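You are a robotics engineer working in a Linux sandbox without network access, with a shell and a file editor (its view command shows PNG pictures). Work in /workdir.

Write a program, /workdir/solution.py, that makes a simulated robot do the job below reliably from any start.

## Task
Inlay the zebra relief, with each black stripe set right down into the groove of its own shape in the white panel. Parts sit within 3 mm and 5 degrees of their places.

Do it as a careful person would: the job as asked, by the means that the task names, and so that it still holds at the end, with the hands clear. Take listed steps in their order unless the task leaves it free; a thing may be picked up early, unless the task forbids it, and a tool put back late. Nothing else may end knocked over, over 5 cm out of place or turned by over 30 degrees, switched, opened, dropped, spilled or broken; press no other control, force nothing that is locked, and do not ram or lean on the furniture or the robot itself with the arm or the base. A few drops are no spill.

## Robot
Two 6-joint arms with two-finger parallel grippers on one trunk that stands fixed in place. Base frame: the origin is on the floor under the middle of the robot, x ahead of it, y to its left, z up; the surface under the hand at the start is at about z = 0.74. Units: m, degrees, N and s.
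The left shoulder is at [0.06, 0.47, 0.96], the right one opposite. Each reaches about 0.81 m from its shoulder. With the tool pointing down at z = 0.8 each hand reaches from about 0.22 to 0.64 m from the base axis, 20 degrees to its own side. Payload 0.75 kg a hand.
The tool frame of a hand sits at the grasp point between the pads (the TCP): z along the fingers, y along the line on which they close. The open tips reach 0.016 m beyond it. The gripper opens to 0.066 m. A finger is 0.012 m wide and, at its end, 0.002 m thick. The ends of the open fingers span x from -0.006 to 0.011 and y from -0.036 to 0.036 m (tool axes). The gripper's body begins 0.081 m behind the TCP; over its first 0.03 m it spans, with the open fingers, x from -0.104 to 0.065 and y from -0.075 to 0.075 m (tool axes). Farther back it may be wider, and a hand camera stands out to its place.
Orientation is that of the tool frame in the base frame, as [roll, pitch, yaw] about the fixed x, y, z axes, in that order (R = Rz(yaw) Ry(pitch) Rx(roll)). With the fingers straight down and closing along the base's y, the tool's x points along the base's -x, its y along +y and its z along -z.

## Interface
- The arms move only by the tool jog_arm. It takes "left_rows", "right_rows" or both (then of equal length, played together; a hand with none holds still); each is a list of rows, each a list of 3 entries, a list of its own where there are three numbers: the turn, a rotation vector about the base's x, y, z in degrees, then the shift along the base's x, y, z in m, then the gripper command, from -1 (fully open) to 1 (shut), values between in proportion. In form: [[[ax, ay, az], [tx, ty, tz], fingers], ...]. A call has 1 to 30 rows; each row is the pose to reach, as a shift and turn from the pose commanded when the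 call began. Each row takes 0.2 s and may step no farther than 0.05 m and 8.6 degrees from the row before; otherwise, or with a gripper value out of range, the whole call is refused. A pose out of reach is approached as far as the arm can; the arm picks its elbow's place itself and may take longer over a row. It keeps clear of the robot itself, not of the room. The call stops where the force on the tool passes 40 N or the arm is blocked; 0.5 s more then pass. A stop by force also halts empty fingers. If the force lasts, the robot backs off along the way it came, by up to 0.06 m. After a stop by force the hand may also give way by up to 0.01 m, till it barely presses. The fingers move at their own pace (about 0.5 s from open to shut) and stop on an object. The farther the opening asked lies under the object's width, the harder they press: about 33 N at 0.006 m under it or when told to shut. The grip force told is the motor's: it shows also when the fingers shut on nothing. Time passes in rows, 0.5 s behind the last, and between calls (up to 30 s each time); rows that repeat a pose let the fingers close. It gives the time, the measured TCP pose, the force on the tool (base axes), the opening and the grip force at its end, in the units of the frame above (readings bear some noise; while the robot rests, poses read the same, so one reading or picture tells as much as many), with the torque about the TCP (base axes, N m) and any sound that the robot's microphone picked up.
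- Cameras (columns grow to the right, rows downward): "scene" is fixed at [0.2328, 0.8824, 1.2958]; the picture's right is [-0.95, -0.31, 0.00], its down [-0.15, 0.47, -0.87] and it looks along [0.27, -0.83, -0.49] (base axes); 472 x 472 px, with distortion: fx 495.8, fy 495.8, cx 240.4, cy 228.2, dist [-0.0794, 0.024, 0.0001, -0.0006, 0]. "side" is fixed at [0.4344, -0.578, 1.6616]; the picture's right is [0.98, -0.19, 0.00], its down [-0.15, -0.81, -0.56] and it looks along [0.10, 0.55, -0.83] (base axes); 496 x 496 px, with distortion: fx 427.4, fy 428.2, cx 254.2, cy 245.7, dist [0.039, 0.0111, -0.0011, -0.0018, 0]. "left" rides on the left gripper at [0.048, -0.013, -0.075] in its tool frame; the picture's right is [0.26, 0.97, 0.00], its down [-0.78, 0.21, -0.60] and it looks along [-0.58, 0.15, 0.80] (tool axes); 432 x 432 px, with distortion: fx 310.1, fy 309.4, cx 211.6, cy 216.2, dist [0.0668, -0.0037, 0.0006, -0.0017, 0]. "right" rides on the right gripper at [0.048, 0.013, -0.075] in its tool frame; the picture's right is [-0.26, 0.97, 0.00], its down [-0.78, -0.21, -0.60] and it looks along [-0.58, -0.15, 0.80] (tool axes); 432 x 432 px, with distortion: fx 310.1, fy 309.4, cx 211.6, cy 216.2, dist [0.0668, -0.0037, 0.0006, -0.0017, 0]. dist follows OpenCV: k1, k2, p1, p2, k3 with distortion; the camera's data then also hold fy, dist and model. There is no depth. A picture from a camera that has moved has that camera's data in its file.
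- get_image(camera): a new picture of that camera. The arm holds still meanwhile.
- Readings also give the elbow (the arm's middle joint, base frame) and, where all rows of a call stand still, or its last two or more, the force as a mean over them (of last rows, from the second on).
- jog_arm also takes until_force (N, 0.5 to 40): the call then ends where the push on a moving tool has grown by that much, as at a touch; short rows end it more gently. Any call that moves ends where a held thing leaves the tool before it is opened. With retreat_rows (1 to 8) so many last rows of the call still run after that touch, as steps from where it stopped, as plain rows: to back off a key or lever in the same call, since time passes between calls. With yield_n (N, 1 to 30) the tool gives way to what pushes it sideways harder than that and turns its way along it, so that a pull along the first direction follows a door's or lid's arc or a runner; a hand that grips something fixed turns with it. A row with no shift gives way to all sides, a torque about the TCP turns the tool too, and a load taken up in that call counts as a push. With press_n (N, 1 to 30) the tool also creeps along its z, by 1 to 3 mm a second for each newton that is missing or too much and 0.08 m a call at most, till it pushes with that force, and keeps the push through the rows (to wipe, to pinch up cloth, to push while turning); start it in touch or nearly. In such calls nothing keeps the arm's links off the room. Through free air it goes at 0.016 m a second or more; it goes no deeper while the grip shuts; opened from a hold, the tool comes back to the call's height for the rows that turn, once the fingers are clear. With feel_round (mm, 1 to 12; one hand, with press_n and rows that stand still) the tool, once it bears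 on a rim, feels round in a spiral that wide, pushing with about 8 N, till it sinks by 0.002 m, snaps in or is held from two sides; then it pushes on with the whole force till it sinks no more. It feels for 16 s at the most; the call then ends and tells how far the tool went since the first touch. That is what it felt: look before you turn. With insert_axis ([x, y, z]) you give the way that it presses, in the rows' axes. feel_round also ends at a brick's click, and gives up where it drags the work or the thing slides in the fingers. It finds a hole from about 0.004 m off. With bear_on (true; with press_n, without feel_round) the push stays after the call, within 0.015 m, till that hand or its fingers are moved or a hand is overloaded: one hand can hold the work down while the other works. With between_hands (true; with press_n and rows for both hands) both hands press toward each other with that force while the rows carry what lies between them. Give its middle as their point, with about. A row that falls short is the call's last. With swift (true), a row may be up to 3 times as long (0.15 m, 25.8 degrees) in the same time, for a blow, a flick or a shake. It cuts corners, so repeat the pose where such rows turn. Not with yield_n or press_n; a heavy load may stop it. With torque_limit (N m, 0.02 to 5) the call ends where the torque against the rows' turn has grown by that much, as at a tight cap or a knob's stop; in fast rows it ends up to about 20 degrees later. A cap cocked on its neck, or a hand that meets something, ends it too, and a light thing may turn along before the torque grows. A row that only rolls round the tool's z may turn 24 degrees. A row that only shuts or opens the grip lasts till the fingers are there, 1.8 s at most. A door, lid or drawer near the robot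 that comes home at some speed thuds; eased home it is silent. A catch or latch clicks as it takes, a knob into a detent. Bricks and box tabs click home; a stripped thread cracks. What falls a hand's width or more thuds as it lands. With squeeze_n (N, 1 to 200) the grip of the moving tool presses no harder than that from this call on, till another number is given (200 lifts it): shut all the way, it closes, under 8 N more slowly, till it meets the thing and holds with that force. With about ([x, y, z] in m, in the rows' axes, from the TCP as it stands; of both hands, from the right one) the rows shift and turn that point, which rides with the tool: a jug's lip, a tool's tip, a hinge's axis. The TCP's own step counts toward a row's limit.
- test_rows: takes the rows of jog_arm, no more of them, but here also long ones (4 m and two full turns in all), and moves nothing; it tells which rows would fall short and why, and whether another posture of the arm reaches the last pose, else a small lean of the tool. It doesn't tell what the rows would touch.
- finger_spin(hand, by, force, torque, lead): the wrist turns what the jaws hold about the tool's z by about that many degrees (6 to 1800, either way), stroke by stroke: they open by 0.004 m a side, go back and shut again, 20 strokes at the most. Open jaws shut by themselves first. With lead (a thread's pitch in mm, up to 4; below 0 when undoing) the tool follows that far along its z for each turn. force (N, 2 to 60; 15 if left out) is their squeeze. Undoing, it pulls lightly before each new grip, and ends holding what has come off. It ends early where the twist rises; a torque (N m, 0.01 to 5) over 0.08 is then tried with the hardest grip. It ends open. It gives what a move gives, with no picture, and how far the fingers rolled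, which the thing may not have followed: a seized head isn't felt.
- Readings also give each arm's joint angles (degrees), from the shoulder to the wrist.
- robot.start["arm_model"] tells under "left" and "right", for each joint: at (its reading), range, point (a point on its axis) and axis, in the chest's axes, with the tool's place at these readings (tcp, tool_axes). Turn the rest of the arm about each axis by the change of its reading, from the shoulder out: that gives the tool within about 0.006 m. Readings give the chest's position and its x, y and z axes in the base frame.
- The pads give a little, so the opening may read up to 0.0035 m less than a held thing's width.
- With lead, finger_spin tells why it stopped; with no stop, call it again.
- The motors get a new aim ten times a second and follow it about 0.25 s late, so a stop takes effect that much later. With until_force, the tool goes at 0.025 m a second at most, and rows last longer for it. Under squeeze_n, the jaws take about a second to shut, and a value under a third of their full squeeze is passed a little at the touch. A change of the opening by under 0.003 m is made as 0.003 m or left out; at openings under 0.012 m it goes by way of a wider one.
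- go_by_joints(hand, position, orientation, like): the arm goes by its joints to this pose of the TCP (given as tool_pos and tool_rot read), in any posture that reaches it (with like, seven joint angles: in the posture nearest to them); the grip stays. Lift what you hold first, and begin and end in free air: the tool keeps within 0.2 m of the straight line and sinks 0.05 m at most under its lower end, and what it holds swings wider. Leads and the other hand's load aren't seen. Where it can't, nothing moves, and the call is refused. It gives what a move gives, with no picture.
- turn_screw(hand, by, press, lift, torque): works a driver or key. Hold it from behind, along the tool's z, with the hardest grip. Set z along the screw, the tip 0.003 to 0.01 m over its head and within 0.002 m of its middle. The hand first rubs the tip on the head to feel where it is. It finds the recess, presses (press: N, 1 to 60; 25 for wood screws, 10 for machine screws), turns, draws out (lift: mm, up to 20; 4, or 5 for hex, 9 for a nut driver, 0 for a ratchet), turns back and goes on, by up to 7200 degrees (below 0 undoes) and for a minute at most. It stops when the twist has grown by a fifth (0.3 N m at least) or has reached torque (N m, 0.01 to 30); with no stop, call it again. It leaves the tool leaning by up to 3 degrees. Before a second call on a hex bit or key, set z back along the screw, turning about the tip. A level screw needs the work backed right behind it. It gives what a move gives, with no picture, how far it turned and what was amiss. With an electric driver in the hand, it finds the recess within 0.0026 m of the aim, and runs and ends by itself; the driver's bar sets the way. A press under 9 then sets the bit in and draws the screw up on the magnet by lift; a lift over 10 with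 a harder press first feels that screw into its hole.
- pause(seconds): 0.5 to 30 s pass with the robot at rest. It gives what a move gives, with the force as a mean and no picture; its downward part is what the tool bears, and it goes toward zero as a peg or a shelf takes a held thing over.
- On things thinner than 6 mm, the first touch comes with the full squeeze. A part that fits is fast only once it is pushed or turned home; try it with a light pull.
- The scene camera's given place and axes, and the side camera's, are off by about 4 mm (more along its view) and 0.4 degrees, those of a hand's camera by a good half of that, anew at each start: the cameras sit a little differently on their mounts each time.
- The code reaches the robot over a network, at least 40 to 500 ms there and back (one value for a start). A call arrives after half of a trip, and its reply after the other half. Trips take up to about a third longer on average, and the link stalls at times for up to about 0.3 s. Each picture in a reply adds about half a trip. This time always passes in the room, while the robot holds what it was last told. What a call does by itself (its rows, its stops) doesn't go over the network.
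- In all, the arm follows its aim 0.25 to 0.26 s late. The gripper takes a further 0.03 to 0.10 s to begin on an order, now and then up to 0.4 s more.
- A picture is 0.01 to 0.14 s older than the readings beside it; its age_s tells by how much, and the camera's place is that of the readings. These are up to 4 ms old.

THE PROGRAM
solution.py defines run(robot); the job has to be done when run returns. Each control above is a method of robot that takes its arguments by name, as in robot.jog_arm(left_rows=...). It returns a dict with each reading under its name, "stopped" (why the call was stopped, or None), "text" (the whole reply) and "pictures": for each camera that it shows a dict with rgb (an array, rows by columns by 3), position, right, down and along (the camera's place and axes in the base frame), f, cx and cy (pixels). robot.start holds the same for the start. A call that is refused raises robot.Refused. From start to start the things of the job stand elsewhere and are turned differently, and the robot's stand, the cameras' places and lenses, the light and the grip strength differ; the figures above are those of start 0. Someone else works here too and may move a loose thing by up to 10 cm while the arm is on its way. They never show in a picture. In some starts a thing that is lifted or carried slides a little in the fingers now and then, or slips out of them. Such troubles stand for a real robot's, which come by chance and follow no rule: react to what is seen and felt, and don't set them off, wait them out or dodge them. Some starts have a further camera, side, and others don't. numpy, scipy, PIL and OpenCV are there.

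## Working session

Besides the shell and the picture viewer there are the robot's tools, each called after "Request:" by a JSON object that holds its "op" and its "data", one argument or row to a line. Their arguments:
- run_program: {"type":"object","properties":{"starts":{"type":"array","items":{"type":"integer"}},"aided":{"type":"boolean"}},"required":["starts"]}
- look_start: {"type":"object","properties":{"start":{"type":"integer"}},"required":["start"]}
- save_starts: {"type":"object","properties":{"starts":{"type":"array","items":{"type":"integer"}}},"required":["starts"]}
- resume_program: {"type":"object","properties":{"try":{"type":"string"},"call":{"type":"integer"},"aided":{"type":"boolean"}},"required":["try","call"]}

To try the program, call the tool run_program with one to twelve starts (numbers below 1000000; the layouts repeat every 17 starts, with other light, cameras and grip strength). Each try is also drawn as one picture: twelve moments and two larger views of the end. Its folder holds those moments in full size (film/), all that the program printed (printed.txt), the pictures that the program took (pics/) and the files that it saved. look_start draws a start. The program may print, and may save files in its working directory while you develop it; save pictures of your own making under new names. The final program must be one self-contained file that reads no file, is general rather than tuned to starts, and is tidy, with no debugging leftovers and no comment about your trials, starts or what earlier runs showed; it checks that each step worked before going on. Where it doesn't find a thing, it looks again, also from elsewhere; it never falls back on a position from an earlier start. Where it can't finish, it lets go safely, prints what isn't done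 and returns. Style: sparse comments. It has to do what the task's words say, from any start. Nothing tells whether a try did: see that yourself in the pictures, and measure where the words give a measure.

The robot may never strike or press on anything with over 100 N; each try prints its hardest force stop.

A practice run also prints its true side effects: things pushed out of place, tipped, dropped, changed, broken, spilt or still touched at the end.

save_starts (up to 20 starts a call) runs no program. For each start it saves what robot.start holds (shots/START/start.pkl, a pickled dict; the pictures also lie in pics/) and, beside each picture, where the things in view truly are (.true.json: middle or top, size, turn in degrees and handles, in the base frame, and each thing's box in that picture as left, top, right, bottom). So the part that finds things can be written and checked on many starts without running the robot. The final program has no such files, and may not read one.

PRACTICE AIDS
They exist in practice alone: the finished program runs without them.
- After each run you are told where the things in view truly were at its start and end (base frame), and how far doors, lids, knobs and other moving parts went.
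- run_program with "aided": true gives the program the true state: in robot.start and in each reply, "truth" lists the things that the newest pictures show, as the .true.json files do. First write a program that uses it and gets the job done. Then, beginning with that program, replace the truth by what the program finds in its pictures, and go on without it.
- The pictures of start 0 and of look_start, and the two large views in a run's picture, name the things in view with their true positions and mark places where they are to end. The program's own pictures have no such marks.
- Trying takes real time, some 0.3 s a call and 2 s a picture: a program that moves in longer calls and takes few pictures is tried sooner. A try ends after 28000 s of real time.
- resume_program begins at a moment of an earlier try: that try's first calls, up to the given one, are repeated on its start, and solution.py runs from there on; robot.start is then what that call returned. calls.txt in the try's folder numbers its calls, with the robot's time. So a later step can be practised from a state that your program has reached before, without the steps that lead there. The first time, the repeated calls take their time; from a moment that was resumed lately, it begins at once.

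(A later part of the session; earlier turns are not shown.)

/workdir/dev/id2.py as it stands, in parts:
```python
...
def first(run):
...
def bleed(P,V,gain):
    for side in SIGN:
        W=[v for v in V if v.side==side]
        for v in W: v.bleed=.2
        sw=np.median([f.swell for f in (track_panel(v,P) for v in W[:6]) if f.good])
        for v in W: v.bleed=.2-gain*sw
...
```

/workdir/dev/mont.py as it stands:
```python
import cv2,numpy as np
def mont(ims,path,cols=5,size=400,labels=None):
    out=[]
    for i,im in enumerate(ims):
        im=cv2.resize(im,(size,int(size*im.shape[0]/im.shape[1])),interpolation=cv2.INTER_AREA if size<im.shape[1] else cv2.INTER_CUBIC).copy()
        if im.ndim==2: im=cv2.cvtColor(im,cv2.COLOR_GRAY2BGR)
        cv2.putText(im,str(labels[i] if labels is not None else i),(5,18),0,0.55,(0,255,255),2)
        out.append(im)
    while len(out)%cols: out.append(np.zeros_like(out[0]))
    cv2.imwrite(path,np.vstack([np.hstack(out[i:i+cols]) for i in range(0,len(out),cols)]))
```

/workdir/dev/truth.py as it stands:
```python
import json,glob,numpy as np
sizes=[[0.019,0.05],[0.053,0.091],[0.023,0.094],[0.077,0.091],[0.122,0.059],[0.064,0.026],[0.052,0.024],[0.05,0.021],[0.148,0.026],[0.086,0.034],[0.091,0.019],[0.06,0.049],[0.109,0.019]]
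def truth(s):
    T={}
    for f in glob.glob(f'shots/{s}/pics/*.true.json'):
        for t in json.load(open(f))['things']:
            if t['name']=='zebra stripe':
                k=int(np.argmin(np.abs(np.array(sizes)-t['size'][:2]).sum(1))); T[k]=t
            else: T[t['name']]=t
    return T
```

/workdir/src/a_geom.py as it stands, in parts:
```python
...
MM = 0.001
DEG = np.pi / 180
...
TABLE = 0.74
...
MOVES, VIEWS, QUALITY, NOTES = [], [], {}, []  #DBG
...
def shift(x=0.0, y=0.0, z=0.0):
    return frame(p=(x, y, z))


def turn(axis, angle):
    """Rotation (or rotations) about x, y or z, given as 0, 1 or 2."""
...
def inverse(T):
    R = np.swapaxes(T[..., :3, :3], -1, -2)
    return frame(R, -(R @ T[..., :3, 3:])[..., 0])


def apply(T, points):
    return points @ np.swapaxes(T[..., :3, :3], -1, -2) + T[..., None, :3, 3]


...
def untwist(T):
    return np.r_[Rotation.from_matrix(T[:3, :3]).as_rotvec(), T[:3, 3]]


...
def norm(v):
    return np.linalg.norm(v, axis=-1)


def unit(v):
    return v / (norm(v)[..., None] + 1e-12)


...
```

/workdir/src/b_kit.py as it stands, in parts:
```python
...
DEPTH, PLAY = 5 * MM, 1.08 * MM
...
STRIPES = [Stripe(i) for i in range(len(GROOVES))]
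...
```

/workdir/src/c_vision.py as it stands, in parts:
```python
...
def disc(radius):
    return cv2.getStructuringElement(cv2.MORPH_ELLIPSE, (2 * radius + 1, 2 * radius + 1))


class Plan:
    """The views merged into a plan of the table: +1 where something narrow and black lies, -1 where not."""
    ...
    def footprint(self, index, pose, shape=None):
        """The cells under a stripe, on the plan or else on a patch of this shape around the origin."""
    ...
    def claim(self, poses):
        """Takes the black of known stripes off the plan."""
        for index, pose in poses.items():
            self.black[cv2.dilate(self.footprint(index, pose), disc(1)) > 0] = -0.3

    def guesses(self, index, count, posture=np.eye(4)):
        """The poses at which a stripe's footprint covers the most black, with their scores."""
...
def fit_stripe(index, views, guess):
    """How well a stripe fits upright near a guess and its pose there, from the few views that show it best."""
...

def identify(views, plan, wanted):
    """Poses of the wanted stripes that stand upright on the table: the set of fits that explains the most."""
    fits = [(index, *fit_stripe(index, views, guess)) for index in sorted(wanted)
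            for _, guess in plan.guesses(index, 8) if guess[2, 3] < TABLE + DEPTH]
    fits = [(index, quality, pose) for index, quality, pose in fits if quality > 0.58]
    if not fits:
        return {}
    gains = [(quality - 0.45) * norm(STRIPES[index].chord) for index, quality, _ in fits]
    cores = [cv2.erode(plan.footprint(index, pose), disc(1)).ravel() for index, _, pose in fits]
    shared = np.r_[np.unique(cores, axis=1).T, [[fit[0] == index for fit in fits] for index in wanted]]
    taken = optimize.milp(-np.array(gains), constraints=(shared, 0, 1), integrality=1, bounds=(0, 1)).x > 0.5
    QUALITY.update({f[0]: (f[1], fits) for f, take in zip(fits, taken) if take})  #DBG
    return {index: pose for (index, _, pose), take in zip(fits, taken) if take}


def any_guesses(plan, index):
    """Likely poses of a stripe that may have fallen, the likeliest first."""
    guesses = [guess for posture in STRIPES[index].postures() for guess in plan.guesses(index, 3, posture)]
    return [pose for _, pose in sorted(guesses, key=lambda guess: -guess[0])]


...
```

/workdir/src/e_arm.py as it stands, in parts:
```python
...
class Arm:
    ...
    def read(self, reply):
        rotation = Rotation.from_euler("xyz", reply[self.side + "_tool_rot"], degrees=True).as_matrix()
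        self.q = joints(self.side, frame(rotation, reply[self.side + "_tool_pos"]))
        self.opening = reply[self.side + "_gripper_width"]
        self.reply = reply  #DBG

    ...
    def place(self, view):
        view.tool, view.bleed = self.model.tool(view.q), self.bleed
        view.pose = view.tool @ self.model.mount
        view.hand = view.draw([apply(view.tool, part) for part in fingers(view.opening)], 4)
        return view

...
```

```bash
cd /workdir; cat src/f_plan.py; cat src/g_eyes.py
```

```text
# ---------------------------------------------------------------- planning

Job = namedtuple("Job", "cost index arm hold width rest")
RELAY_COST, MOST_FAILURES = 4, 10


def places_along(stripe, *angles):
    """Every segment of a stripe, either way round and with all these angles: middles, yaws, widths and angles."""
    line, half = stripe.line[2:-2], stripe.half[2:-2]
    choices = np.meshgrid([0, np.pi], *(np.array(row) * DEG for row in angles), range(len(line) - 1), indexing="ij")
    flip, *angles, segment = (choice.ravel() for choice in choices)
    middle, along = (line[1:] + line[:-1])[segment] / 2, np.diff(line, axis=0)[segment]
    return middle, np.arctan2(along[:, 1], along[:, 0]) + flip, (half[1:] + half[:-1])[segment], *angles


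class Grasps:
    """Ways to hold an upright stripe: tool poses in its frame, with its widths there and their costs."""

    def __init__(self, stripe, tilts):
        middle, yaw, self.widths, lean, tilt = places_along(stripe, range(-30, 43, 6), tilts)
        tip = middle + np.outer(7 + 5 * np.abs(np.sin(lean)) + 5 * np.abs(np.sin(tilt)), UP * MM)
        self.holds = tool_at(tip, yaw, lean, tilt)
        self.stances = np.arange(len(tip)).reshape(-1, len(stripe.line) - 5)
        self.costs = (norm(middle) / (25 * MM)) ** 2 + (lean / (25 * DEG)) ** 2 + (tilt / (7 * DEG)) ** 2


class Pinches:
    """The same for a stripe that lies anyhow: on its walls or on its base and back, the tips clear of the ground."""

    def __init__(self, stripe, place, panel):
        middle, yaw, widths, lean, side, skew = places_along(
            stripe, range(-24, 37, 12), range(0, 360, 90), range(-20, 21, 10))
        tools = place @ tool_at(middle + 8.8 * MM * UP, yaw, lean, side + skew) @ shift(z=2 * MM)
        ground = np.where(on_panel(panel, tips(tools), 10 * MM), PANEL_TOP, TABLE)
        lift = np.maximum(ground + np.abs(tools[:, 2, :2]) @ [6 * MM, 16 * MM] + 1 * MM - tips(tools)[:, 2], 0)
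        self.holds = inverse(place) @ frame(p=np.outer(lift, UP)) @ tools
        self.widths = np.where(np.abs(np.sin(side)) > 0.5, 18 * MM, widths)
        self.costs = (norm(middle) / (20 * MM)) ** 2 + (lean / (25 * DEG)) ** 2 + (skew / (16 * DEG)) ** 2
        self.costs += np.where(lift < 7 * MM, (lift / (2.5 * MM)) ** 2 + askew(self.holds) / (4 * DEG), np.inf)


def askew(holds):
    """How far from upright a stripe stays when the tool that holds it so is tipped as far as it may be."""
    return np.maximum(np.arccos(-holds[..., 2, 2]) - 50 * DEG, 0)


def letting_go(index, hold):
    """The pose, over the origin of a table, at which a stripe in this hold can be let go."""
    pose = twist(np.r_[unit(np.cross(UP, hold[:3, 2])) * askew(hold), 0, 0, 0])
    parts = ((pose, STRIPES[index].corners, 0), (pose @ hold, BODY, 25 * MM),
             (pose @ hold, np.vstack(fingers(22 * MM)), 1 * MM))
    return raised(pose, max(height - apply(T, points)[:, 2].min() for T, points, height in parts))


LEVEL_GRASPS = [Grasps(stripe, [0]) for stripe in STRIPES]
ALL_GRASPS = [Grasps(stripe, [0, -8, 8, -16, 16, -24, 24]) for stripe in STRIPES]


def standing(index, pose):
    """Whether a stripe stands upright on the table."""
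    return pose[2, 2] > 0.9 and apply(pose, STRIPES[index].line)[:, 2].max() < TABLE + 6 * MM


def room(tools, widths, obstacles):
    """The gap between the nearest obstacle and fingers that are shut to these widths."""
    x, y, z = np.moveaxis(apply(inverse(tools), obstacles) - TIP, -1, 0)
    beside = np.abs(y) - np.asarray(widths)[..., None] / 2 - 2.2 * MM + 0.43 * z
    return np.maximum.reduce([np.abs(x) - 6 * MM + 0.25 * z, beside, 3 * z]).min(-1, initial=0.05)


class Layout:
    """Where the panel and the stripes lie, and what can be done with them."""

    def __init__(self, panel):
        self.panel, self.places, self.inlaid = panel, {}, {}
        self.bounds, self.pull = None, 0.0
        self.failures, self.chance = Counter(), np.random.default_rng(0)

    def seat(self, index):
        return self.panel @ STRIPES[index].seat

    def move_panel(self, pose):
        self.panel = level(pose, PANEL_TOP)

    def poses(self, without=None):
        poses = {**self.places, **{index: self.panel @ pose for index, pose in self.inlaid.items()}}
        return {index: pose for index, pose in poses.items() if index != without}

    def obstacles(self, without=None):
        """Points along the upper edges of the panel and the stripes."""
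        edges = [apply(pose, STRIPES[index].rim) for index, pose in self.poses(without).items()]
        return np.vstack([apply(self.panel, lifted(along_ring(BORDER, 6 * MM)[0])), *edges])

    def in_lane(self, points, margin):
        """Whether points lie where the panel is or is still to be pulled."""
        return np.any([on_panel(shift(-x) @ self.panel, points, margin) for x in (0, self.pull)], 0)

    def astray(self, index):
        return not standing(index, self.places[index])

    def blockers(self):
        """The stripes that are astray or in the way of the pull."""
        return [index for index, pose in self.places.items() if self.failures[index] < MOST_FAILURES and (
            self.astray(index) or self.pull and self.in_lane(apply(pose, STRIPES[index].rim), 15 * MM).any())]

    def effort(self, arm, tools, widths=0.0, obstacles=()):
        """The cost of bringing the fingers to these poses."""
        body = apply(tools, BODY)
        ground = np.where(on_panel(self.panel, body, 0.06), PANEL_TOP + 13 * MM, TABLE + 18 * MM)
        headroom = (body[..., 2] - ground).min(-1)
        cost = arm.strain(raised(tools, 0.03)) + (np.maximum(arm.overhang(tools), 0) / (25 * MM)) ** 2
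        cost += np.where(headroom > 3 * MM, 3 * np.maximum(1 - headroom / (20 * MM), 0) ** 2, np.inf)
        crowded = crowding(tools, 30 * MM)
        cost += np.where(crowded < 0, 3 * np.maximum(1 + crowded / (25 * MM), 0) ** 2, np.inf)
        free = np.isfinite(cost)
        if free.any() and len(obstacles):
            near = cKDTree(tips(tools[free])).query(obstacles)[0] < 0.05
            gap = room(tools[free], widths[free], obstacles[near])
            cost[free] += np.where(gap > 1 * MM, 8 * np.maximum(1 - gap / (14 * MM), 0) ** 2, np.inf)
        return cost

    def grasp_costs(self, arm, index, pose, grasps):
        """After failures, chance makes other grasps than before the cheapest."""
        costs = grasps.costs + self.effort(arm, pose @ grasps.holds, grasps.widths, self.obstacles(index))
        return costs + self.chance.uniform(0, 1.5 * self.failures[index], len(costs))

    def inlay_costs(self, arm, index):
        """A hold costs more where the camera doesn't see the near end of the stripe, and with it any slide."""
        grasps = LEVEL_GRASPS[index]
        ends = apply(inverse(grasps.holds), STRIPES[index].line[[0, -1]] + 15 * MM * UP)
        seen = apply(inverse(arm.model.mount), ends)
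        shown = (ends[..., 0] > 10 * MM) & (np.abs(seen[..., :2]).max(-1) < 0.65 * seen[..., 2])
        return self.grasp_costs(arm, index, self.seat(index), grasps) + 2.5 * ~shown.any(-1)

    def direct(self, arm, index):
        grasps = LEVEL_GRASPS[index]
        costs = self.inlay_costs(arm, index) + self.grasp_costs(arm, index, self.places[index], grasps)
        best = costs.argmin()
        return Job(costs[best], index, arm, grasps.holds[best], grasps.widths[best], None)

    def rests(self, index):
        """Free poses for a stripe on the part of the table where the kit was laid out, with their costs."""
        low, high = self.bounds
        spots = frame(p=grid(*(np.arange(a, b, 20 * MM) for a, b in zip(low, high)), TABLE))
        poses = (spots[:, :, None] @ turn(2, np.arange(0, 360, 30) * DEG)).reshape(-1, 4, 4)
        rims = apply(poses, STRIPES[index].rim[::3])
        inset = np.minimum(rims[..., :2] - low, high - rims[..., :2]).min((1, 2))
        free = (inset > 0) & ~self.in_lane(rims, 20 * MM).any(1)
        gaps = cKDTree(self.obstacles(index)).query(rims[free])[0].min(-1, initial=0.04)
        costs = 3 * (1 - gaps / 0.04) + 1.5 * np.maximum(1 - inset[free] / 0.03, 0)
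        return poses[free][gaps > 18 * MM], costs[gaps > 18 * MM]

    def relay(self, arms, index):
        """The best way to put a stripe down somewhere else, from where it can be inlaid."""
        (rests, costs), plain, place = self.rests(index), LEVEL_GRASPS[index], self.places[index]
        grasps = Pinches(STRIPES[index], place, self.panel) if self.astray(index) else ALL_GRASPS[index]
        onward = np.full(len(rests), 40.0)
        for arm in arms:
            inlay = self.inlay_costs(arm, index) + plain.costs
            best = [row[inlay[row].argmin()] for row in plain.stances if inlay[row].min() < 40]
            total = inlay[best] + self.effort(arm, rests[:, None] @ plain.holds[best])
            onward = np.minimum(onward, total.min(-1, initial=np.inf))
        costs += RELAY_COST + onward + norm(rests[:, :3, 3] - place[:3, 3])
        jobs = [Job(np.inf, index, None, None, None, None)]
        for arm in arms if len(rests) else ():
            pick = self.grasp_costs(arm, index, place, grasps)
            for best in np.argsort(pick)[:6]:
                hold, ends = grasps.holds[best], rests @ letting_go(index, grasps.holds[best])
                total = pick[best] + self.effort(arm, ends @ hold) + costs
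                jobs.append(Job(total.min(), index, arm, hold, grasps.widths[best], ends[total.argmin()]))
        return cheapest(jobs)

    def job(self, arms, index):
        job = cheapest([self.direct(arm, index) for arm in arms])
        return job if job.cost < 1.5 * RELAY_COST else cheapest([job, self.relay(arms, index)])


def cheapest(jobs):
    return min(jobs, key=lambda job: job.cost)


# ---------------------------------------------------------------- looking

# Ways for the left arm to look, mirrored for the right one: distance, yaw, lean and tilt; x, y, distance, yaw, lean.
PANEL_LOOKS = [(0.33, -50, -15, 0), (0.22, 70, -15, 12), (0.22, -10, -10, -12), (0.20, -45, 25, 0),
               (0.25, -100, -20, 10), (0.25, -140, -5, 0)]
TABLE_LOOKS = [(0.25, 0.20, 0.33, -75, -30), (0.20, 0.36, 0.36, -75, -20), (0.34, 0.47, 0.33, -105, -20),
               (0.75, 0.46, 0.36, -90, -25), (0.62, 0.37, 0.36, -90, -20), (0.56, 0.30, 0.36, -90, -30)]
ALL_ROUND = np.arange(-180, 180, 4) * DEG
EVERY_STRIPE = frozenset(range(len(STRIPES)))


class Lookout:
    """Keeps the layout up to date from the cameras."""

    def __init__(self, robot):
        self.robot, self.arms = robot, [Arm(robot, side) for side in SIGN]
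        self.layout = None

    def use(self, arm):
        for other in self.arms:
            if other is not arm:
                other.park()

    def look_from(self, arm, tool):
        self.use(arm)
        arm.travel(tool)
        return arm.look()

    def panel_views(self, arm, panel):
        s = -SIGN[arm.side]
        for distance, yaw, lean, tilt in PANEL_LOOKS:
            point = panel[:3, 3] + [-0.03, 0.04 * s, 0]
            yield self.look_from(arm, arm.watch(point, distance, s * yaw * DEG, lean * DEG, s * tilt * DEG))

    def table_views(self, arm):
        s = -SIGN[arm.side]
        for x, y, distance, yaw, lean in TABLE_LOOKS:
            yield self.look_from(arm, arm.watch(np.array([x, s * y, TABLE]), distance, s * yaw * DEG, lean * DEG))

    def first_sight(self):
        """The panel's pose from a fixed camera or, failing that, from a hand's."""
        def views():
            for camera in ("scene", "side"):
                if camera in self.robot.start["pictures"]:
                    yield View(self.robot.get_image(camera=camera)["pictures"][camera])
            for arm in self.arms:
                yield from self.table_views(arm)

        for view in views():
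            fit = find_panel(view, ALL_ROUND)
            if fit.good:
                return level(fit.pose, PANEL_TOP)
        raise Trouble("the panel isn't to be seen")

    def calibrate(self, arm, panel):
        """Learns an arm's errors from views of the panel and the table around it; returns these views."""
        views, sightings, swells = [], [], []
        arm.model.adopt(np.zeros(18))
        for view in self.panel_views(arm, panel):
            views.append(view)
            fit = track_panel(view, panel)
            if not fit.good:
                fit = find_panel(view, heading(panel) + np.arange(-9, 10, 3) * DEG)
            if fit.good:
                sightings.append(sighting(view, fit))
                swells.append(fit.swell + BLEED - view.bleed)
                arm.model.learn(sightings, panel)
        if len(sightings) < 4:
            raise Trouble(f"the {arm.side} hand's camera doesn't find the panel")
        arm.bleed = BLEED - 1.4 * np.median(swells)
        for view in self.table_views(arm):
            views.append(view)
            fit = track_panel(view, panel)
            if fit.good:
                sightings.append(sighting(view, fit))
        misses = arm.model.learn(sightings, panel)
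        note('cal', arm.side, len(sightings), misses, arm.model.values, arm.bleed)  #DBG
        if misses > 20 or norm(arm.model.values[9:12]) > 45 * MM:
            raise Trouble("the panel didn't stay in its place")
        return [arm.place(view) for view in views]

    def begin(self):
        panel = self.first_sight()
        for arm in self.arms:
            arm.fence = np.array([panel[0, 3] + PANEL_HALF[0] + 0.01, panel[1, 3], TABLE])
        views = [view for arm in self.arms for view in self.calibrate(arm, panel)]
        self.layout = Layout(panel)
        self.recognise(views)
        outlines = self.layout.obstacles()[:, :2]
        self.layout.bounds = outlines.min(0), outlines.max(0)

    def recognise(self, views):
        """Finds all the stripes that stand on the table; returns a plan of the black that is left."""
        layout = self.layout
        plan = Plan(views, layout.panel)
        layout.places = identify(views, plan, EVERY_STRIPE - set(layout.inlaid))
        note('found', {k: (round(QUALITY[k][0], 2), T) for k, T in layout.places.items()})  #DBG
        plan.claim(layout.poses())
        return plan

    def survey(self):
        """Looks over the whole table again, and closely at what may be a missing stripe."""
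        layout, views = self.layout, []
        for arm in self.arms:
            views += [self.find_panel(arm), *self.table_views(arm)]
        plan, (low, high) = self.recognise(views), layout.bounds
        for index in EVERY_STRIPE - set(layout.poses()):
            points = [guess[:3, 3] for guess in any_guesses(plan, index)]
            points = [point for point in points if ((low - 0.1 < point[:2]) & (point[:2] < high + 0.1)).all()]
            for _ in range(3):
                if points and index not in layout.places:
                    self.search(min(self.arms, key=lambda arm: norm(shoulder(arm.side) - points[0])), index, points[0])
                    points = [point for point in points if norm(point - points[0]) > 0.1]

    def search(self, arm, index, point):
        """Looks for a stripe around a point from three sides, and from nearer if it is astray."""
        layout = self.layout
        point, known = np.r_[point[:2], TABLE], layout.poses(index)
        for distance in (0.3, 0.2):
            views = [self.look_from(arm, arm.vantage(point, distance, self.bearing(arm, point) + np.array(yaws) * DEG))
                     for yaws in ((-90, -60), (-15, 15), (60, 90))]
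            plan = Plan(views, layout.panel, point[:2] - 0.2, point[:2] + 0.2)
            plan.claim(known)
            pose = fit_fallen(index, views, plan, [view.hiding(known, 1) for view in views])
            if pose is None:
                break
            layout.places[index], point = pose, pose[:3, 3]
            if standing(index, pose):
                layout.places[index] = level(pose, TABLE)
                break

    def bearing(self, arm, point):
        return np.arctan2(*(point - shoulder(arm.side))[1::-1])

    def find_panel(self, arm):
        """Finds the panel anew; returns the view that shows it."""
        layout = self.layout
        how = Panel(layout.inlaid), spread(0.5, 5, 20, 2)
        for view in self.panel_views(arm, layout.panel):
            fit = track_panel(view, layout.panel, *how)
            if not fit.good:
                fit = find_panel(view, heading(layout.panel) + np.arange(-60, 61, 4) * DEG, *how)
            note('find_panel', fit.count, fit.share, fit.pose)  #DBG
            if fit.good:
                layout.move_panel(fit.pose)
                return view
        raise Trouble("the panel isn't to be seen")

    def track(self, views, index, held=None):
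        """The panel's pose as near views show it, with one stripe held or about its groove; None if it has moved."""
        layout = self.layout
        hidden = [view.hiding({**layout.places, index: layout.seat(index) if held is None else view.tool @ held}, 4)
                  for view in views]
        model = Panel(layout.inlaid, index if held is None else None)
        seat = shift(*STRIPES[index].centre)  #DBG
        for reaches in ([4, 3, 2, 1, 0.6], [9, 9, 7, 5, 3, 2, 1, 0.6]):
            fit = Fit(model, views, layout.panel, spread(0.4, 2, 4, 1.5), np.array(reaches) * MM, hidden)
            note('track', index, fit.count, fit.share, untwist(inverse(layout.panel @ seat) @ fit.pose @ seat))  #DBG
            if fit.count > 25 and fit.share > 0.7:
                layout.move_panel(fit.pose)
                return fit.pose
        return None

    def in_hand(self, view, index, held):
        """The pose of the held stripe in the tool's frame; it may have slid or turned in the fingers."""
        pivot, hidden = flat(*tips(view.tool)[:2], attitude(view.tool)[0], 0), [view.hiding(self.layout.poses(index), 1)]
        guess, reaches = inverse(pivot) @ view.tool @ held, np.array([3, 2, 1.5, 1, 0.7, 0.5]) * MM

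        def merit(fit):
            slip = inverse(pivot) @ fit.pose @ inverse(guess)
            return fit.quality - 0.008 * norm(slip[:2, 3]) / MM - 0.004 * abs(heading(slip)) / DEG

        starts = [flat(slide * MM, 0, yaw * DEG, 0) for slide, yaw in product(range(-8, 9, 4), range(-12, 13, 4))]
        fit = max((Fit(STRIPES[index], [view], pivot @ start @ guess, spread(1.5, 3, 2, 0.5), reaches, hidden)
                   for start in starts), key=merit)
        note('in_hand', index, fit.count, fit.share, fit.quality, 0, untwist(inverse(pivot @ guess) @ fit.pose), pivot @ guess, fit.pose)  #DBG
        return inverse(view.tool) @ fit.pose if fit.share > 0.55 else held

    def judge(self, views, index, panel):
        """Fits a stripe about its groove; if it sits right down, it counts as inlaid."""
        layout = self.layout
        hidden = [view.hiding(layout.poses(index), 1) for view in views]
        fit = fit_seated(index, views, panel @ STRIPES[index].seat, hidden)
        note('seat', index, fit.count, fit.share, fit.quality, fit.off[:, 2].max(), fit.off[:, 2].min(), norm(fit.off[:, :2]).max())  #DBG
        if fit.good:
            layout.inlaid[index] = inverse(panel) @ fit.pose
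        return fit

    def check_seat(self, arm, index, yaw):
        """Looks at a stripe in its groove from two sides."""
        layout = self.layout
        layout.inlaid.pop(index, None)
        for _ in range(2):
            views = [self.look_from(arm, arm.vantage(layout.seat(index)[:3, 3], 0.17, yaw + np.array(turns) * DEG))
                     for turns in ([-15, 15], [-140, -110, -80, 80, 110, 140])]
            panel = self.track(views, index)
            if panel is None:
                self.find_panel(arm)
                continue
            fit = self.judge(views, index, panel)
            if fit.good:
                return
            if fit.share > 0.82:
                layout.places[index] = fit.pose
            break
        raise Trouble(f"stripe {index} doesn't sit in its groove")

    def doubtful(self):
        """The inlaid stripes that views of the whole panel don't show right down in their grooves."""
        layout, arm, views = self.layout, self.arms[0], []
        self.find_panel(arm)
        for view in self.panel_views(arm, layout.panel):
            fit = track_panel(view, layout.panel, Panel(layout.inlaid), spread(0.5, 2, 4, 2))
            if fit.good:
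                view.pose = layout.panel @ inverse(fit.pose) @ view.pose
                views.append(view)
        return [index for index in sorted(layout.inlaid) if not (views and self.judge(views, index, layout.panel).good)]
```

```bash
cd /workdir; cat src/h_work.py; cat dev/id2.py dev/id3.py dev/base.py dev/wrap.py
```

```text
# ---------------------------------------------------------------- working

GROUPS = ({0, 1, 2, 3, 4}, {5, 6, 7, 8}, {9, 10, 11, 12})  # in the leaflet's order
HOOK_GROOVE, WORK_X, LONGEST_PULL = 12, 0.41, 0.135


class Bench(Lookout):
    def __init__(self, robot):
        super().__init__(robot)
        self.pulled = 0.0

    def sight(self, job):
        """Takes a close look at a standing stripe before it is grasped; returns its pose."""
        arm, index = job.arm, job.index
        guess = self.layout.places.pop(index)
        yaw, lean, _ = attitude(guess @ job.hold)
        back = -(30 * MM + 0.07 * lean) * np.array([np.cos(yaw), np.sin(yaw)])
        view = self.look_from(arm, arm.within_reach(shift(*back, 58 * MM) @ guess @ job.hold))
        quality, pose = fit_stripe(index, [view], guess)
        note('sight', index, quality, untwist(inverse(guess) @ pose), pose)  #DBG
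        if quality < 0.5:
            raise Trouble(f"stripe {index} isn't where it was")
        return level(pose, max(pose[2, 3], TABLE))

    def pick(self, job):
        arm, index, layout = job.arm, job.index, self.layout
        if layout.astray(index):
            tool = layout.places.pop(index) @ job.hold
            self.use(arm)
            arm.travel(raised(tool, 50 * MM))
        else:
            tool = self.sight(job) @ job.hold
        gap = room(tool, job.width, layout.obstacles())
        arm.set_grip(job.width + 2 * np.clip(gap - 3 * MM, 3.5 * MM, (10 - 12 * abs(tool[2, 1])) * MM))
        arm.move(raised(tool, 28 * MM), 15 * MM)
        arm.move(raised(tool, 16 * MM), 6 * MM)
        for _ in range(3):
            arm.move(tool, 6 * MM)
            miss = tips(arm.tool) - tips(tool)
            note('grasp', index, miss, gap)  #DBG
            if norm(miss[:2]) < 3 * MM and abs(miss[2]) < 1.5 * MM:
                break
            if miss[2] > 7 * MM:
                raise Trouble(f"something is in the way at stripe {index}")
        arm.set_fingers(0)
        note('shut', index, arm.opening, job.width, tips(arm.tool) - tips(tool))  #DBG
        if abs(arm.opening - job.width) > 3 * MM:
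            raise Trouble(f"the fingers didn't get hold of stripe {index}")
        arm.cargo, arm.load = index, shift(*(inverse(arm.tool) @ tool)[:3, 3] * [1, 0, 1]) @ inverse(job.hold)
        arm.move(raised(arm.tool, 30 * MM), 8 * MM)

    def release(self, arm):
        """Opens the fingers a little and draws them up, or back where they are tipped."""
        arm.cargo, across = None, arm.tool[:3, 1]
        arm.set_fingers(arm.opening + 9 * MM)
        arm.move(shift(*unit(UP - across[2] * across) * 35 * MM) @ arm.tool, 7 * MM)
        arm.set_grip(OPEN)

    def set_down(self, arm, rest):
        tool = rest @ inverse(arm.load)
        arm.travel(raised(tool, 18 * MM))
        arm.move(raised(tool, -1 * MM), 4 * MM, touching=True)
        if (tips(arm.tool) - tips(tool))[2] > 1.5 * MM:
            arm.move(raised(tool, -3 * MM), 4 * MM, touching=True)
        note('set_down', arm.cargo, tips(arm.tool) - tips(tool))  #DBG
        if rest[2, 2] > 0.99 and rest[2, 3] < TABLE + 2 * MM:
            self.layout.places[arm.cargo] = level(arm.tool @ arm.load, TABLE)
        self.release(arm)

    def feel_height(self, arm, index):
        """Rests the held stripe on the rim of its groove, which shows how high it sits in the fingers."""
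        aside = np.cross(UP, unit(STRIPES[index].chord)) * 5 * MM
        tool = self.layout.seat(index) @ shift(*aside + DEPTH * UP) @ inverse(arm.load)
        arm.move(raised(tool, 13 * MM), 8 * MM)
        for depth in (4 * MM, 7 * MM):
            arm.move(raised(tool, -depth), 3 * MM, touching=True)
            slide = (tips(arm.tool) - tips(tool))[2]
            if slide > 2 * MM - depth:
                break
        note('feel', tips(arm.tool) - tips(tool), arm.opening)  #DBG
        if not -4.5 * MM < slide < 12 * MM:
            raise Trouble(f"stripe {index} doesn't rest on the panel as it should")
        arm.load = inverse(arm.tool) @ raised(arm.tool, -slide) @ arm.load
        arm.move(raised(arm.tool, 10 * MM), 5 * MM)

    def tap(self, arm, tool):
        """Lowers the held stripe lightly; returns how far above its seat it came to rest."""
        arm.move(raised(tool, 14 * MM), 5 * MM)
        for height in (10.5 * MM, 9 * MM, 8 * MM):
            arm.move(raised(tool, height), 4 * MM)
            miss = tips(arm.tool) - tips(tool)
            note('hover', miss, untwist(inverse(tool) @ arm.tool)[:3])  #DBG
            if norm(miss[:2]) < 0.7 * MM:
                break
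        arm.move(raised(tool, -1.5 * MM), 3 * MM, touching=True)
        miss = tips(arm.tool) - tips(tool)
        note('tap', miss, untwist(inverse(tool) @ arm.tool)[:3], arm.reply[arm.side + '_wrist_force'])  #DBG
        return miss[2]

    def seat_stripe(self, arm, index):
        """Taps the held stripe down until it goes into its groove."""
        layout = self.layout
        for scatter, low_enough in np.array([(0, 1.5), (0.4, 2.1), (0.7, 2.8)]) * MM:
            tool = layout.seat(index) @ inverse(arm.load)
            view = self.look_from(arm, raised(tool, 42 * MM) @ shift(y=-18 * MM * SIGN[arm.side]))
            if self.track([view], index, arm.load) is None:
                self.find_panel(arm)
                continue
            self.feel_height(arm, index)
            arm.move(raised(layout.seat(index) @ inverse(arm.load), 25 * MM))
            view = arm.look()
            arm.load = self.in_hand(view, index, arm.load)
            panel = self.track([view], index, arm.load)
            seat = (layout.panel if panel is None else panel) @ STRIPES[index].seat
            for _ in range(3):
                height = self.tap(arm, shift(*layout.chance.normal(0, scatter, 2)) @ seat @ inverse(arm.load))
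                if height < low_enough:
                    return
                if height > 6.8 * MM:
                    break
        raise Trouble(f"stripe {index} doesn't go into its groove")

    def perform(self, job):
        self.pick(job)
        if job.rest is not None:
            return self.set_down(job.arm, job.rest)
        self.seat_stripe(job.arm, job.index)
        self.release(job.arm)
        self.check_seat(job.arm, job.index, attitude(job.arm.tool)[0])

    def attempt(self, arm, index, step, *arguments):
        """Takes a step with a stripe; frees the hand after trouble, and looks for the stripe if it is lost."""
        layout = self.layout
        try:
            step(*arguments)
        except Trouble as trouble:
            print(f"Setback: {trouble}.")
            note('trouble', index, str(trouble))  #DBG
            layout.failures[index] += 1
            if not persist(self.free_hand, arm):
                raise
        if index not in layout.poses():
            self.search(arm, index, tips(arm.tool))

    def free_hand(self, arm):
        """Sets down what the hand still holds, on a free spot nearby."""
        layout = self.layout
        if arm.cargo is not None:
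            arm.set_fingers(0)
        if arm.cargo is not None and arm.opening > 6 * MM:
            rests, costs = layout.rests(arm.cargo)
            rests = rests @ letting_go(arm.cargo, inverse(arm.load))
            costs += layout.effort(arm, rests @ inverse(arm.load)) + 5 * norm(rests[:, :3, 3] - tips(arm.tool))
            self.set_down(arm, rests[np.argmin(costs + layout.chance.random(len(costs)))])
        elif tips(arm.tool)[2] < CRUISE - 15 * MM:
            self.release(arm)
        arm.cargo = None
        arm.set_grip(OPEN)

    def do(self, job):
        note('job', job.index, job.arm.side, job.cost, attitude(job.hold), job.rest, job.hold)  #DBG
        self.attempt(job.arm, job.index, self.perform, job)

    def easiest(self, paths):
        """The arm and the path, of those given, that cost least."""
        costs = np.array([self.layout.effort(arm, paths).sum(1) for arm in self.arms])
        costs += [(attitude(path[0])[1] / (20 * DEG)) ** 2 for path in paths]
        arm, path = np.unravel_index(costs.argmin(), costs.shape)
        return self.arms[arm], paths[path]

    def shove(self, tip, way, yaws, opening):
        """Lowers the fingertips to a point given in the panel's frame and moves them along a way."""
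        layout = self.layout
        start, before = apply(layout.panel, tip[None])[0], layout.panel
        arm, path = self.easiest(np.array([[tool_at(start + share * way, heading(before) + yaw, lean * DEG)
                                            for share in (0, 1)] for yaw in yaws for lean in range(-18, 19, 6)]))
        self.find_panel(arm)
        first, last = layout.panel @ inverse(before) @ path
        arm.set_grip(opening)
        arm.travel(raised(first, 30 * MM))
        arm.move(raised(first, 14 * MM), 6 * MM)
        arm.move(raised(first, 10 * MM), 6 * MM)
        arm.move(first, 4 * MM, touching=True)
        note('shove0', tips(arm.tool) - tips(first), arm.reply[arm.side + '_wrist_force'])  #DBG
        before = layout.panel
        try:
            arm.move(last, 6 * MM, touching=True)
            note('shove1', tips(arm.tool) - tips(last), arm.reply[arm.side + '_wrist_force'])  #DBG
            arm.move(shift(*-unit(way) * 3 * MM) @ raised(arm.tool, 10 * MM), 5 * MM)
            layout.move_panel(shift(*way - unit(way) * 8 * MM) @ before)
        finally:
            arm.travel(raised(arm.tool, 50 * MM))
            arm.set_grip(OPEN)
            self.find_panel(arm)
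            self.pulled += (before - layout.panel)[0, 3]

    def clear_away(self):
        """Moves the stripes that are astray or in the panel's way to free spots on the table."""
        layout = self.layout
        while layout.blockers():
            job = cheapest([layout.relay(self.arms, index) for index in layout.blockers()])
            if not np.isfinite(job.cost):
                break
            self.do(job)
            layout.failures[job.index] += job.index in layout.blockers()

    def draw_near(self):
        """Pulls the panel toward the robot, fingertips in its nearest groove, until all grooves are within reach."""
        layout = self.layout
        for _ in range(3):
            layout.pull = min(layout.panel[0, 3] - WORK_X, LONGEST_PULL - self.pulled)
            if layout.pull < 45 * MM or HOOK_GROOVE in layout.inlaid:
                break
            self.clear_away()
            line = STRIPES[HOOK_GROOVE].line + STRIPES[HOOK_GROOVE].centre
            hook = line[np.abs(line[:, 1]).argmin()] - (DEPTH + 1 * MM) * UP
            self.shove(hook, np.array([-layout.pull - 4 * MM, 0, 0]), (-np.pi / 2, np.pi / 2), 0)
        layout.pull = 0.0

    def push_back(self):
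        for _ in range(3):
            if self.pulled > 20 * MM:
                edge = np.array([-PANEL_HALF[0] - 16 * MM, 0, TABLE + 11 * MM - PANEL_TOP])
                self.shove(edge, np.array([self.pulled + 8 * MM, 0, 0]), (0, np.pi), OPEN)

    def next_job(self, todo):
        layout = self.layout
        jobs = [layout.direct(arm, index) for index in todo for arm in self.arms]
        job = min(jobs, key=lambda job: job.cost + job.arm.parked)
        return job if job.cost < 1.5 * RELAY_COST else cheapest([layout.job(self.arms, index) for index in todo])

    def inlay_group(self, group):
        layout = self.layout
        for _ in range(40):
            todo = {index for index in group - set(layout.inlaid) if layout.failures[index] < MOST_FAILURES}
            if todo - set(layout.places):
                self.survey()
                layout.failures.update(3 * list(todo - set(layout.places)))
            self.clear_away()
            ready = {index for index in todo & set(layout.places) if not layout.astray(index)}
            job = self.next_job(ready) if ready else None
            if job and np.isfinite(job.cost):
                self.do(job)
            elif not todo - set(layout.places):
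                break

    def verify(self):
        """Whether all the stripes that were inlaid still show so."""
        layout, before = self.layout, set(self.layout.inlaid)
        for index in self.doubtful():
            arm = min(self.arms, key=lambda arm: layout.inlay_costs(arm, index).min())
            self.attempt(arm, index, self.check_seat, arm, index, self.bearing(arm, layout.seat(index)[:3, 3]))
        return before == set(layout.inlaid)

    def work(self):
        self.let_go()
        for _ in range(3):
            for group in GROUPS:
                self.draw_near()
                self.inlay_group(group)
            if self.verify():
                break

    def let_go(self):
        for arm in self.arms:
            self.free_hand(arm)


def persist(step, *arguments, tries=4):
    """Takes a step, and anew after trouble; returns whether it worked."""
    for _ in range(tries):
        try:
            step(*arguments)
            return True
        except (Trouble, ValueError) as trouble:
            print(f"Setback: {trouble}.")
            note('trouble', -1, str(trouble))  #DBG
            if not isinstance(trouble, Trouble): import traceback; traceback.print_exc(file=__import__('sys').stdout)  #DBG
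    return False


def run(robot):
    bench, left_over = Bench(robot), EVERY_STRIPE
    if persist(bench.begin):
        persist(bench.work, tries=8)
        persist(bench.let_go)
        if not persist(bench.push_back):
            print("The panel isn't back in its place.")
        left_over -= set(bench.layout.inlaid)
    persist(bench.use, None)
    print(f"Not inlaid: stripes {sorted(left_over)}." if left_over else "All the stripes are inlaid.")
from base import *
def first(run):
    f=f'/tmp/first_{run}.pkl'
    if not os.path.exists(f):
        s=int(run.split('start')[1])
        if run[:3]=='012':
            P,V,vals=load(run); st=pickle.load(open(f'shots/{s}/start.pkl','rb'))
            class R: start=st
            for side in SIGN:
                a=Arm(R,side); a.model.adopt(np.zeros(18)); S=[]
                for v in V:
                    if v.side==side:
                        v.pose=forward(side,v.q)@a.model.drawn_mount if False else v.pose
                        g=track_panel(v,P)
                        if g.good: S.append(sighting(v,g))
                a.model.learn(S,P); [a.place(v) for v in V if v.side==side]
        else:
            _,V,N,M=load(run); n=[n for n in N if n[2]=='found'][0]; V=V[:n[1]]
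            P=level(max((find_panel(v,np.arange(-6,7,3)*DEG) for v in V[:2]),key=lambda f:f.count).pose,PANEL_TOP)
        for v in V: v.dulled={}; v.rgb=v.rgb.astype(np.uint8)
        pickle.dump((P,[v.__dict__ for v in V],trueplaces(s,P)),open(f,'wb'))
    P,V,X=pickle.load(open(f,'rb')); return P,[mk(d) for d in V],X
def bleed(P,V,gain):
    for side in SIGN:
        W=[v for v in V if v.side==side]
        for v in W: v.bleed=.2
        sw=np.median([f.swell for f in (track_panel(v,P) for v in W[:6]) if f.good])
        for v in W: v.bleed=.2-gain*sw
RUNS=[r[5:] for r in sorted(glob.glob('runs/012_*'))]+['013_start0','014_start4']+[f'015_start{s}' for s in (101,103,104,106,107,108)]+['016_start110','016_start112']
def flipped(k,T):
    c=STRIPES[k].line[-1]-STRIPES[k].line[0]; return T@turn(2,np.arctan2(c[1],c[0]))
if __name__=='__main__':
  for run in RUNS[int(sys.argv[1])::2]:
    P,V,X=first(run); out=run[4:]
    for gain in (0,1.4):
        bleed(P,V,gain); T=(0,6,7); Q=np.zeros((3,3))
        for i,k in enumerate(T):
            for j,l in enumerate(T):
                Q[i,j]=max(fit_stripe(k,V,flipped(l,X[l])@turn(2,a)@inverse(flipped(k,np.eye(4))))[0] for a in (0,np.pi))
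        sw=lambda i,j:Q[i,i]+Q[j,j]-Q[i,j]-Q[j,i]
        allq=[fit_stripe(k,V,X[k])[0] for k in range(13)]
        out+=f' | q min {min(allq):.2f} mean {np.mean(allq):.2f} swap06 {sw(0,1):.2f} 07 {sw(0,2):.2f} 67 {sw(1,2):.2f}'
    print(out,flush=True)
from id2 import *
for run in [r for r in RUNS if r!='014_start4'][int(sys.argv[1])::2]:
    P,V,X=first(run); bleed(P,V,1.4); t=time.time()
    F=identify(V,Plan(V,P),set(range(13))); o=''
    for k in range(13):
        if k not in F: o+=f' {k}:MISSING'; continue
        e=norm(apply(F[k],STRIPES[k].line)-apply(X[k],STRIPES[k].line)).max()/MM
        if e>2.5: o+=f' {k}:e{e:.1f}'
    print(run,round(time.time()-t),'s cands',len(QUALITY[0][1]),'min q %.2f'%min(QUALITY[k][0] for k in F),o,flush=True)
import sys,time,pickle,os,glob,json; sys.path.insert(0,'dev')
exec(''.join(open(f).read() for f in sorted(glob.glob('src/[a-z]_*.py'))))
from mont import mont
from truth import truth
np.set_printoptions(suppress=True,linewidth=220,precision=2)
def mount(side):
    s=SIGN[side]; R=np.array([[-.256*s,.967,0],[-.776,-.205*s,-.596],[-.576,-.153*s,.803]]).T; u,_,v=np.linalg.svd(R)
    return frame(u@v,[.0477,.0127*s,-.0751])
def calviews(run):
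    f=f'dev/cv_{run}.pkl'
    P,log=pickle.load(open(f'runs/{run}/log.pkl','rb')); D=pickle.load(open('dev/k1.pkl','rb')); V=[]
    for side in SIGN:
        c=Calibration(side,mount(side)); c.learn([(joints(side,o['read']),o['P']@o['cam']) for o in D[run,side]])
        for l in log:
            if l['kind']=='pic' and l['side']==side:
                v=View(l['pic']); v.q=joints(side,v.pose@inverse(mount(side))); t=c.tool(v.q); v.pose=t@c.mount; v.side=side
                v.hand=v.draw([apply(t,f) for f in fingers(0.066)],5); V.append(v)
    return shift(*P),V
def truepose(t,k):
    return flat(*t['centre'][:2],(t['yaw']+90)*DEG,TABLE)@shift(*-(GROOVES[k].max(0)+GROOVES[k].min(0))/2)
U=np.array([DEG]*3+[MM]*3)
def mk(d):
    v=View.__new__(View); v.__dict__.update(d); v.rgb=v.rgb.astype(np.float32); v.dulled={}; v.bleed=d.get('bleed',.2); return v
def load(run):
    L=pickle.load(open(f'runs/{run}/log.pkl','rb')); return L[0],[mk(d) for d in L[1]],*L[2:]
def bgr(v,g=1): return (255*(v.rgb/255)**g).astype(np.uint8)[...,::-1].copy()
def trueplaces(s,P):
    T=truth(s%17); D=P@inverse(shift(*T['grooved panel']['centre'][:2],PANEL_TOP))
    return {k:D@truepose(T[k],k)@shift(*STRIPES[k].centre) for k in range(13)}
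def overlay(v,poses,Z=3,size=130,centre=None,g=.7):
    im=cv2.resize(bgr(v,g),None,fx=Z,fy=Z,interpolation=cv2.INTER_CUBIC)
    for (m,T),col in zip(poses,[(0,0,255),(0,255,0),(255,0,255),(0,255,255)]*5):
        for q in v.project(apply(T,m.outline(v,T)[0])): cv2.circle(im,tuple(np.round((q+.5)*Z-.5).astype(int)),1,col,-1)
    if size is None: return im
    c=v.project(poses[0][1][:3,3] if centre is None else centre); c=np.clip(c-size/2,0,432-size).astype(int)
    return im[int(c[1]*Z):int((c[1]+size)*Z),int(c[0]*Z):int((c[0]+size)*Z)]

def survey(s):
    f=f'/tmp/sv{s}.pkl'
    P,V,vals=load(f'012_start{s}'); st=pickle.load(open(f'shots/{s}/start.pkl','rb'))
    class R: start=st
    A={}
    for side in SIGN:
        a=A[side]=Arm(R,side); S=[]
        if os.path.exists(f): a.model.adopt(pickle.load(open(f,'rb'))[side])
        else:
          for v in V:
            if v.side==side:
                g=track_panel(v,P,rough=True)
                if g.good: S.append(sighting(v,g))
          a.model.learn(S,P)
    pickle.dump({k:a.model.values for k,a in A.items()},open(f,'wb'))
    return P,[A[v.side].place(v) for v in V],A

SIZES=np.array([[0.019,0.05],[0.053,0.091],[0.023,0.094],[0.077,0.091],[0.122,0.059],[0.064,0.026],[0.052,0.024],[0.05,0.021],[0.148,0.026],[0.086,0.034],[0.091,0.019],[0.06,0.049],[0.109,0.019]])
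def vtruth(v):
    T={}
    for t in v.truth or []:
        if t['name']=='zebra stripe': T[int(np.argmin(np.abs(SIZES-t['size'][:2]).sum(1)))]=t
        else: T[t['name']]=t
    return T
def tpose(t,k): return raised(truepose(t,k)@shift(*STRIPES[k].centre),t['centre'][2]-.009-TABLE)


_run = globals().get('experiment', run)
def run(robot):
    try: _run(robot)
    except Exception: import traceback; traceback.print_exc(file=__import__('sys').stdout)
    for v in VIEWS: v.rgb = v.rgb.astype(np.uint8); v.dulled = {}
    pickle.dump((None, [v.__dict__ for v in VIEWS], NOTES, MOVES), open('log.pkl', 'wb'))
```

```bash
cd /workdir; cat > dev/id4.py <<'E'
from id2 import *
for run,k in [('013_start0',11),('016_start112',8),('012_start8',7),('015_start101',7),('016_start110',7),('016_start110',8),('012_start2',8),('015_start104',8)]:
    P,V,X=first(run); bleed(P,V,1.4); plan=Plan(V,P)
    print(run,k,'true q %.2f'%fit_stripe(k,V,X[k])[0], X[k][:3,3])
    for sc,g in plan.guesses(k,12):
        d=norm(apply(g,STRIPES[k].line)-apply(X[k],STRIPES[k].line)).max()/MM
        if d<200 and norm(g[:3,3]-X[k][:3,3])<.03:
            q,p=fit_stripe(k,V,g); e=norm(apply(p,STRIPES[k].line)-apply(X[k],STRIPES[k].line)).max()/MM
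            print('   *',round(sc,2),'guess err %.1f'%d,untwist(inverse(X[k])@g)/U,'q %.2f e %.1f'%(q,e))
        else: print('    ',round(sc,2),end='')
    print()
E
python dev/id4.py
```

```text
013_start0 11 true q 0.91 [ 0.68 -0.18  0.74]
     0.74     0.72     0.72     0.71     0.71     0.71     0.71     0.7   * 0.69 guess err 3.0 [ 0.    0.   -0.29 -2.82  0.48  0.  ] q 0.91 e 0.4
     0.67     0.67     0.67
016_start112 8 true q 0.86 [0.35 0.36 0.74]
   * 0.74 guess err 4.6 [ 0.    0.   -1.84  2.    0.87  0.  ] q 0.52 e 2.8
   * 0.6 guess err 23.4 [ 0.    0.   -7.84  2.56 21.02  0.  ] q 0.41 e 22.9
     0.59     0.57     0.56     0.54     0.54   * 0.54 guess err 25.8 [  0.     0.    10.16   3.8  -23.69   0.  ] q 0.40 e 22.1
     0.54     0.53     0.52     0.52
012_start8 7 true q 0.71 [0.32 0.24 0.74]
     0.92     0.86     0.81   * 0.8 guess err 5.3 [0.   0.   5.82 2.39 1.   0.  ] q 0.57 e 4.9
     0.79     0.78     0.77     0.76     0.74     0.73     0.73     0.73
015_start101 7 true q 0.88 [0.44 0.27 0.74]
     0.9     0.86     0.82     0.81     0.79     0.79     0.78     0.78     0.78     0.77     0.77     0.74
016_start110 7 true q 0.67 [0.33 0.22 0.74]
     0.83     0.81   * 0.77 guess err 4.7 [ 0.    0.    6.35  1.7  -0.26  0.  ] q 0.52 e 5.6
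     0.75     0.75     0.74     0.74     0.74     0.73     0.73     0.72     0.71
016_start110 8 true q 0.73 [0.32 0.34 0.74]
   * 0.75 guess err 7.4 [ 0.    0.    3.35 -2.18 -3.19  0.  ] q 0.51 e 6.4
   * 0.63 guess err 29.7 [ 0.    0.   -8.65 -1.5  28.13  0.  ] q 0.34 e 27.2
     0.63     0.55     0.54     0.53     0.53     0.52     0.52     0.51     0.51     0.49
012_start2 8 true q 0.79 [0.35 0.38 0.74]
   * 0.82 guess err 7.3 [ 0.    0.    3.03  1.48 -6.05  0.  ] q 0.72 e 5.5
   * 0.67 guess err 27.6 [ 0.    0.   -8.97  0.67 26.54  0.  ] q 0.39 e 25.3
     0.65     0.58     0.56     0.56     0.53     0.51     0.51     0.5   * 0.5 guess err 163.7 [  0.     0.   177.03  -4.2   29.29   0.  ] q 0.27 e 161.3
     0.5
015_start104 8 true q 0.78 [0.36 0.38 0.74]
   * 0.75 guess err 8.6 [ 0.    0.    3.03  2.2  -7.08  0.  ] q 0.72 e 5.8
     0.64     0.63     0.55     0.55     0.54     0.53     0.53     0.5     0.5     0.5     0.49
```

```bash
cd /workdir; python - <<'E'
import re
p='src/c_vision.py'; s=open(p).read()
a=s.index('def identify('); b=s.index('def any_guesses')
s=s[:a]+'''def best_fit(index, views, guess):
    """Like fit_stripe; a fit that shows promise is also tried slid and turned a little."""
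    quality, pose = fit_stripe(index, views, guess)
    along = unit(STRIPES[index].chord) * 5 * MM
    for nudge in (shift(*along), shift(*-along), turn(2, 4 * DEG), turn(2, -4 * DEG)):
        if 0.42 < quality < 0.85:
            quality, pose = max((quality, pose), fit_stripe(index, views, pose @ nudge), key=lambda fit: fit[0])
    return quality, pose


def best_set(fits, plan):
    """Of fits (index, quality, pose), those that explain the most without sharing a stripe or a place."""
    if not fits:
        return {}
    gains = [(quality - 0.45) * norm(STRIPES[index].chord) for index, quality, _ in fits]
    cores = [cv2.erode(plan.footprint(index, pose), disc(1)).ravel() for index, _, pose in fits]
    shared = np.r_[np.unique(cores, axis=1).T, [[fit[0] == other[0] for fit in fits] for other in fits]]
    taken = optimize.milp(-np.array(gains), constraints=(shared, 0, 1), integrality=1, bounds=(0, 1)).x > 0.5
    QUALITY.update({f[0]: (f[1], fits) for f, take in zip(fits, taken) if take})  #DBG
    return {index: pose for (index, _, pose), take in zip(fits, taken) if take}


def identify(views, plan, wanted):
    """Poses of the wanted stripes that stand upright on the table; the long ones are claimed first."""
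    fits, left = [], set(wanted)
    for shortest in (0.1, 0.07, 0):
        batch = {index for index in left if norm(STRIPES[index].chord) > shortest}
        fits += [(index, *best_fit(index, views, guess)) for index in batch
                 for _, guess in plan.guesses(index, 8) if guess[2, 3] < TABLE + DEPTH]
        found, left = best_set([fit for fit in fits if fit[1] > 0.58], plan), left - batch
        plan.claim(found)
    return found


'''+s[b:]
open(p,'w').write(s)
E
python -c "
import sys; sys.path.insert(0,'dev')
from base import *
print([round(norm(s.chord)*1000) for s in STRIPES])"
(python dev/id3.py 0 >/tmp/a.txt & python dev/id3.py 1 >/tmp/b.txt; wait); cat /tmp/a.txt /tmp/b.txt
```

```text
[48, 94, 92, 110, 121, 60, 52, 49, 146, 87, 90, 71, 108]
012_start0 17 s cands 19 min q 0.75 
012_start11 18 s cands 19 min q 0.76 
012_start15 17 s cands 22 min q 0.82 
012_start2 18 s cands 21 min q 0.79 
012_start3 17 s cands 19 min q 0.86 
012_start5 17 s cands 19 min q 0.74 
013_start0 16 s cands 18 min q 0.81 
015_start103 18 s cands 22 min q 0.84 
015_start106 19 s cands 20 min q 0.77 
015_start108 21 s cands 19 min q 0.82 
016_start112 19 s cands 19 min q 0.83 
012_start1 18 s cands 20 min q 0.78 
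012_start12 19 s cands 20 min q 0.84 
012_start16 17 s cands 20 min q 0.73 
012_start26 17 s cands 21 min q 0.85 
012_start4 16 s cands 22 min q 0.77 
012_start8 16 s cands 18 min q 0.71 
015_start101 17 s cands 20 min q 0.77 
015_start104 19 s cands 20 min q 0.78 
015_start107 18 s cands 17 min q 0.75 
016_start110 20 s cands 15 min q 0.72  7:MISSING 8:MISSING
```

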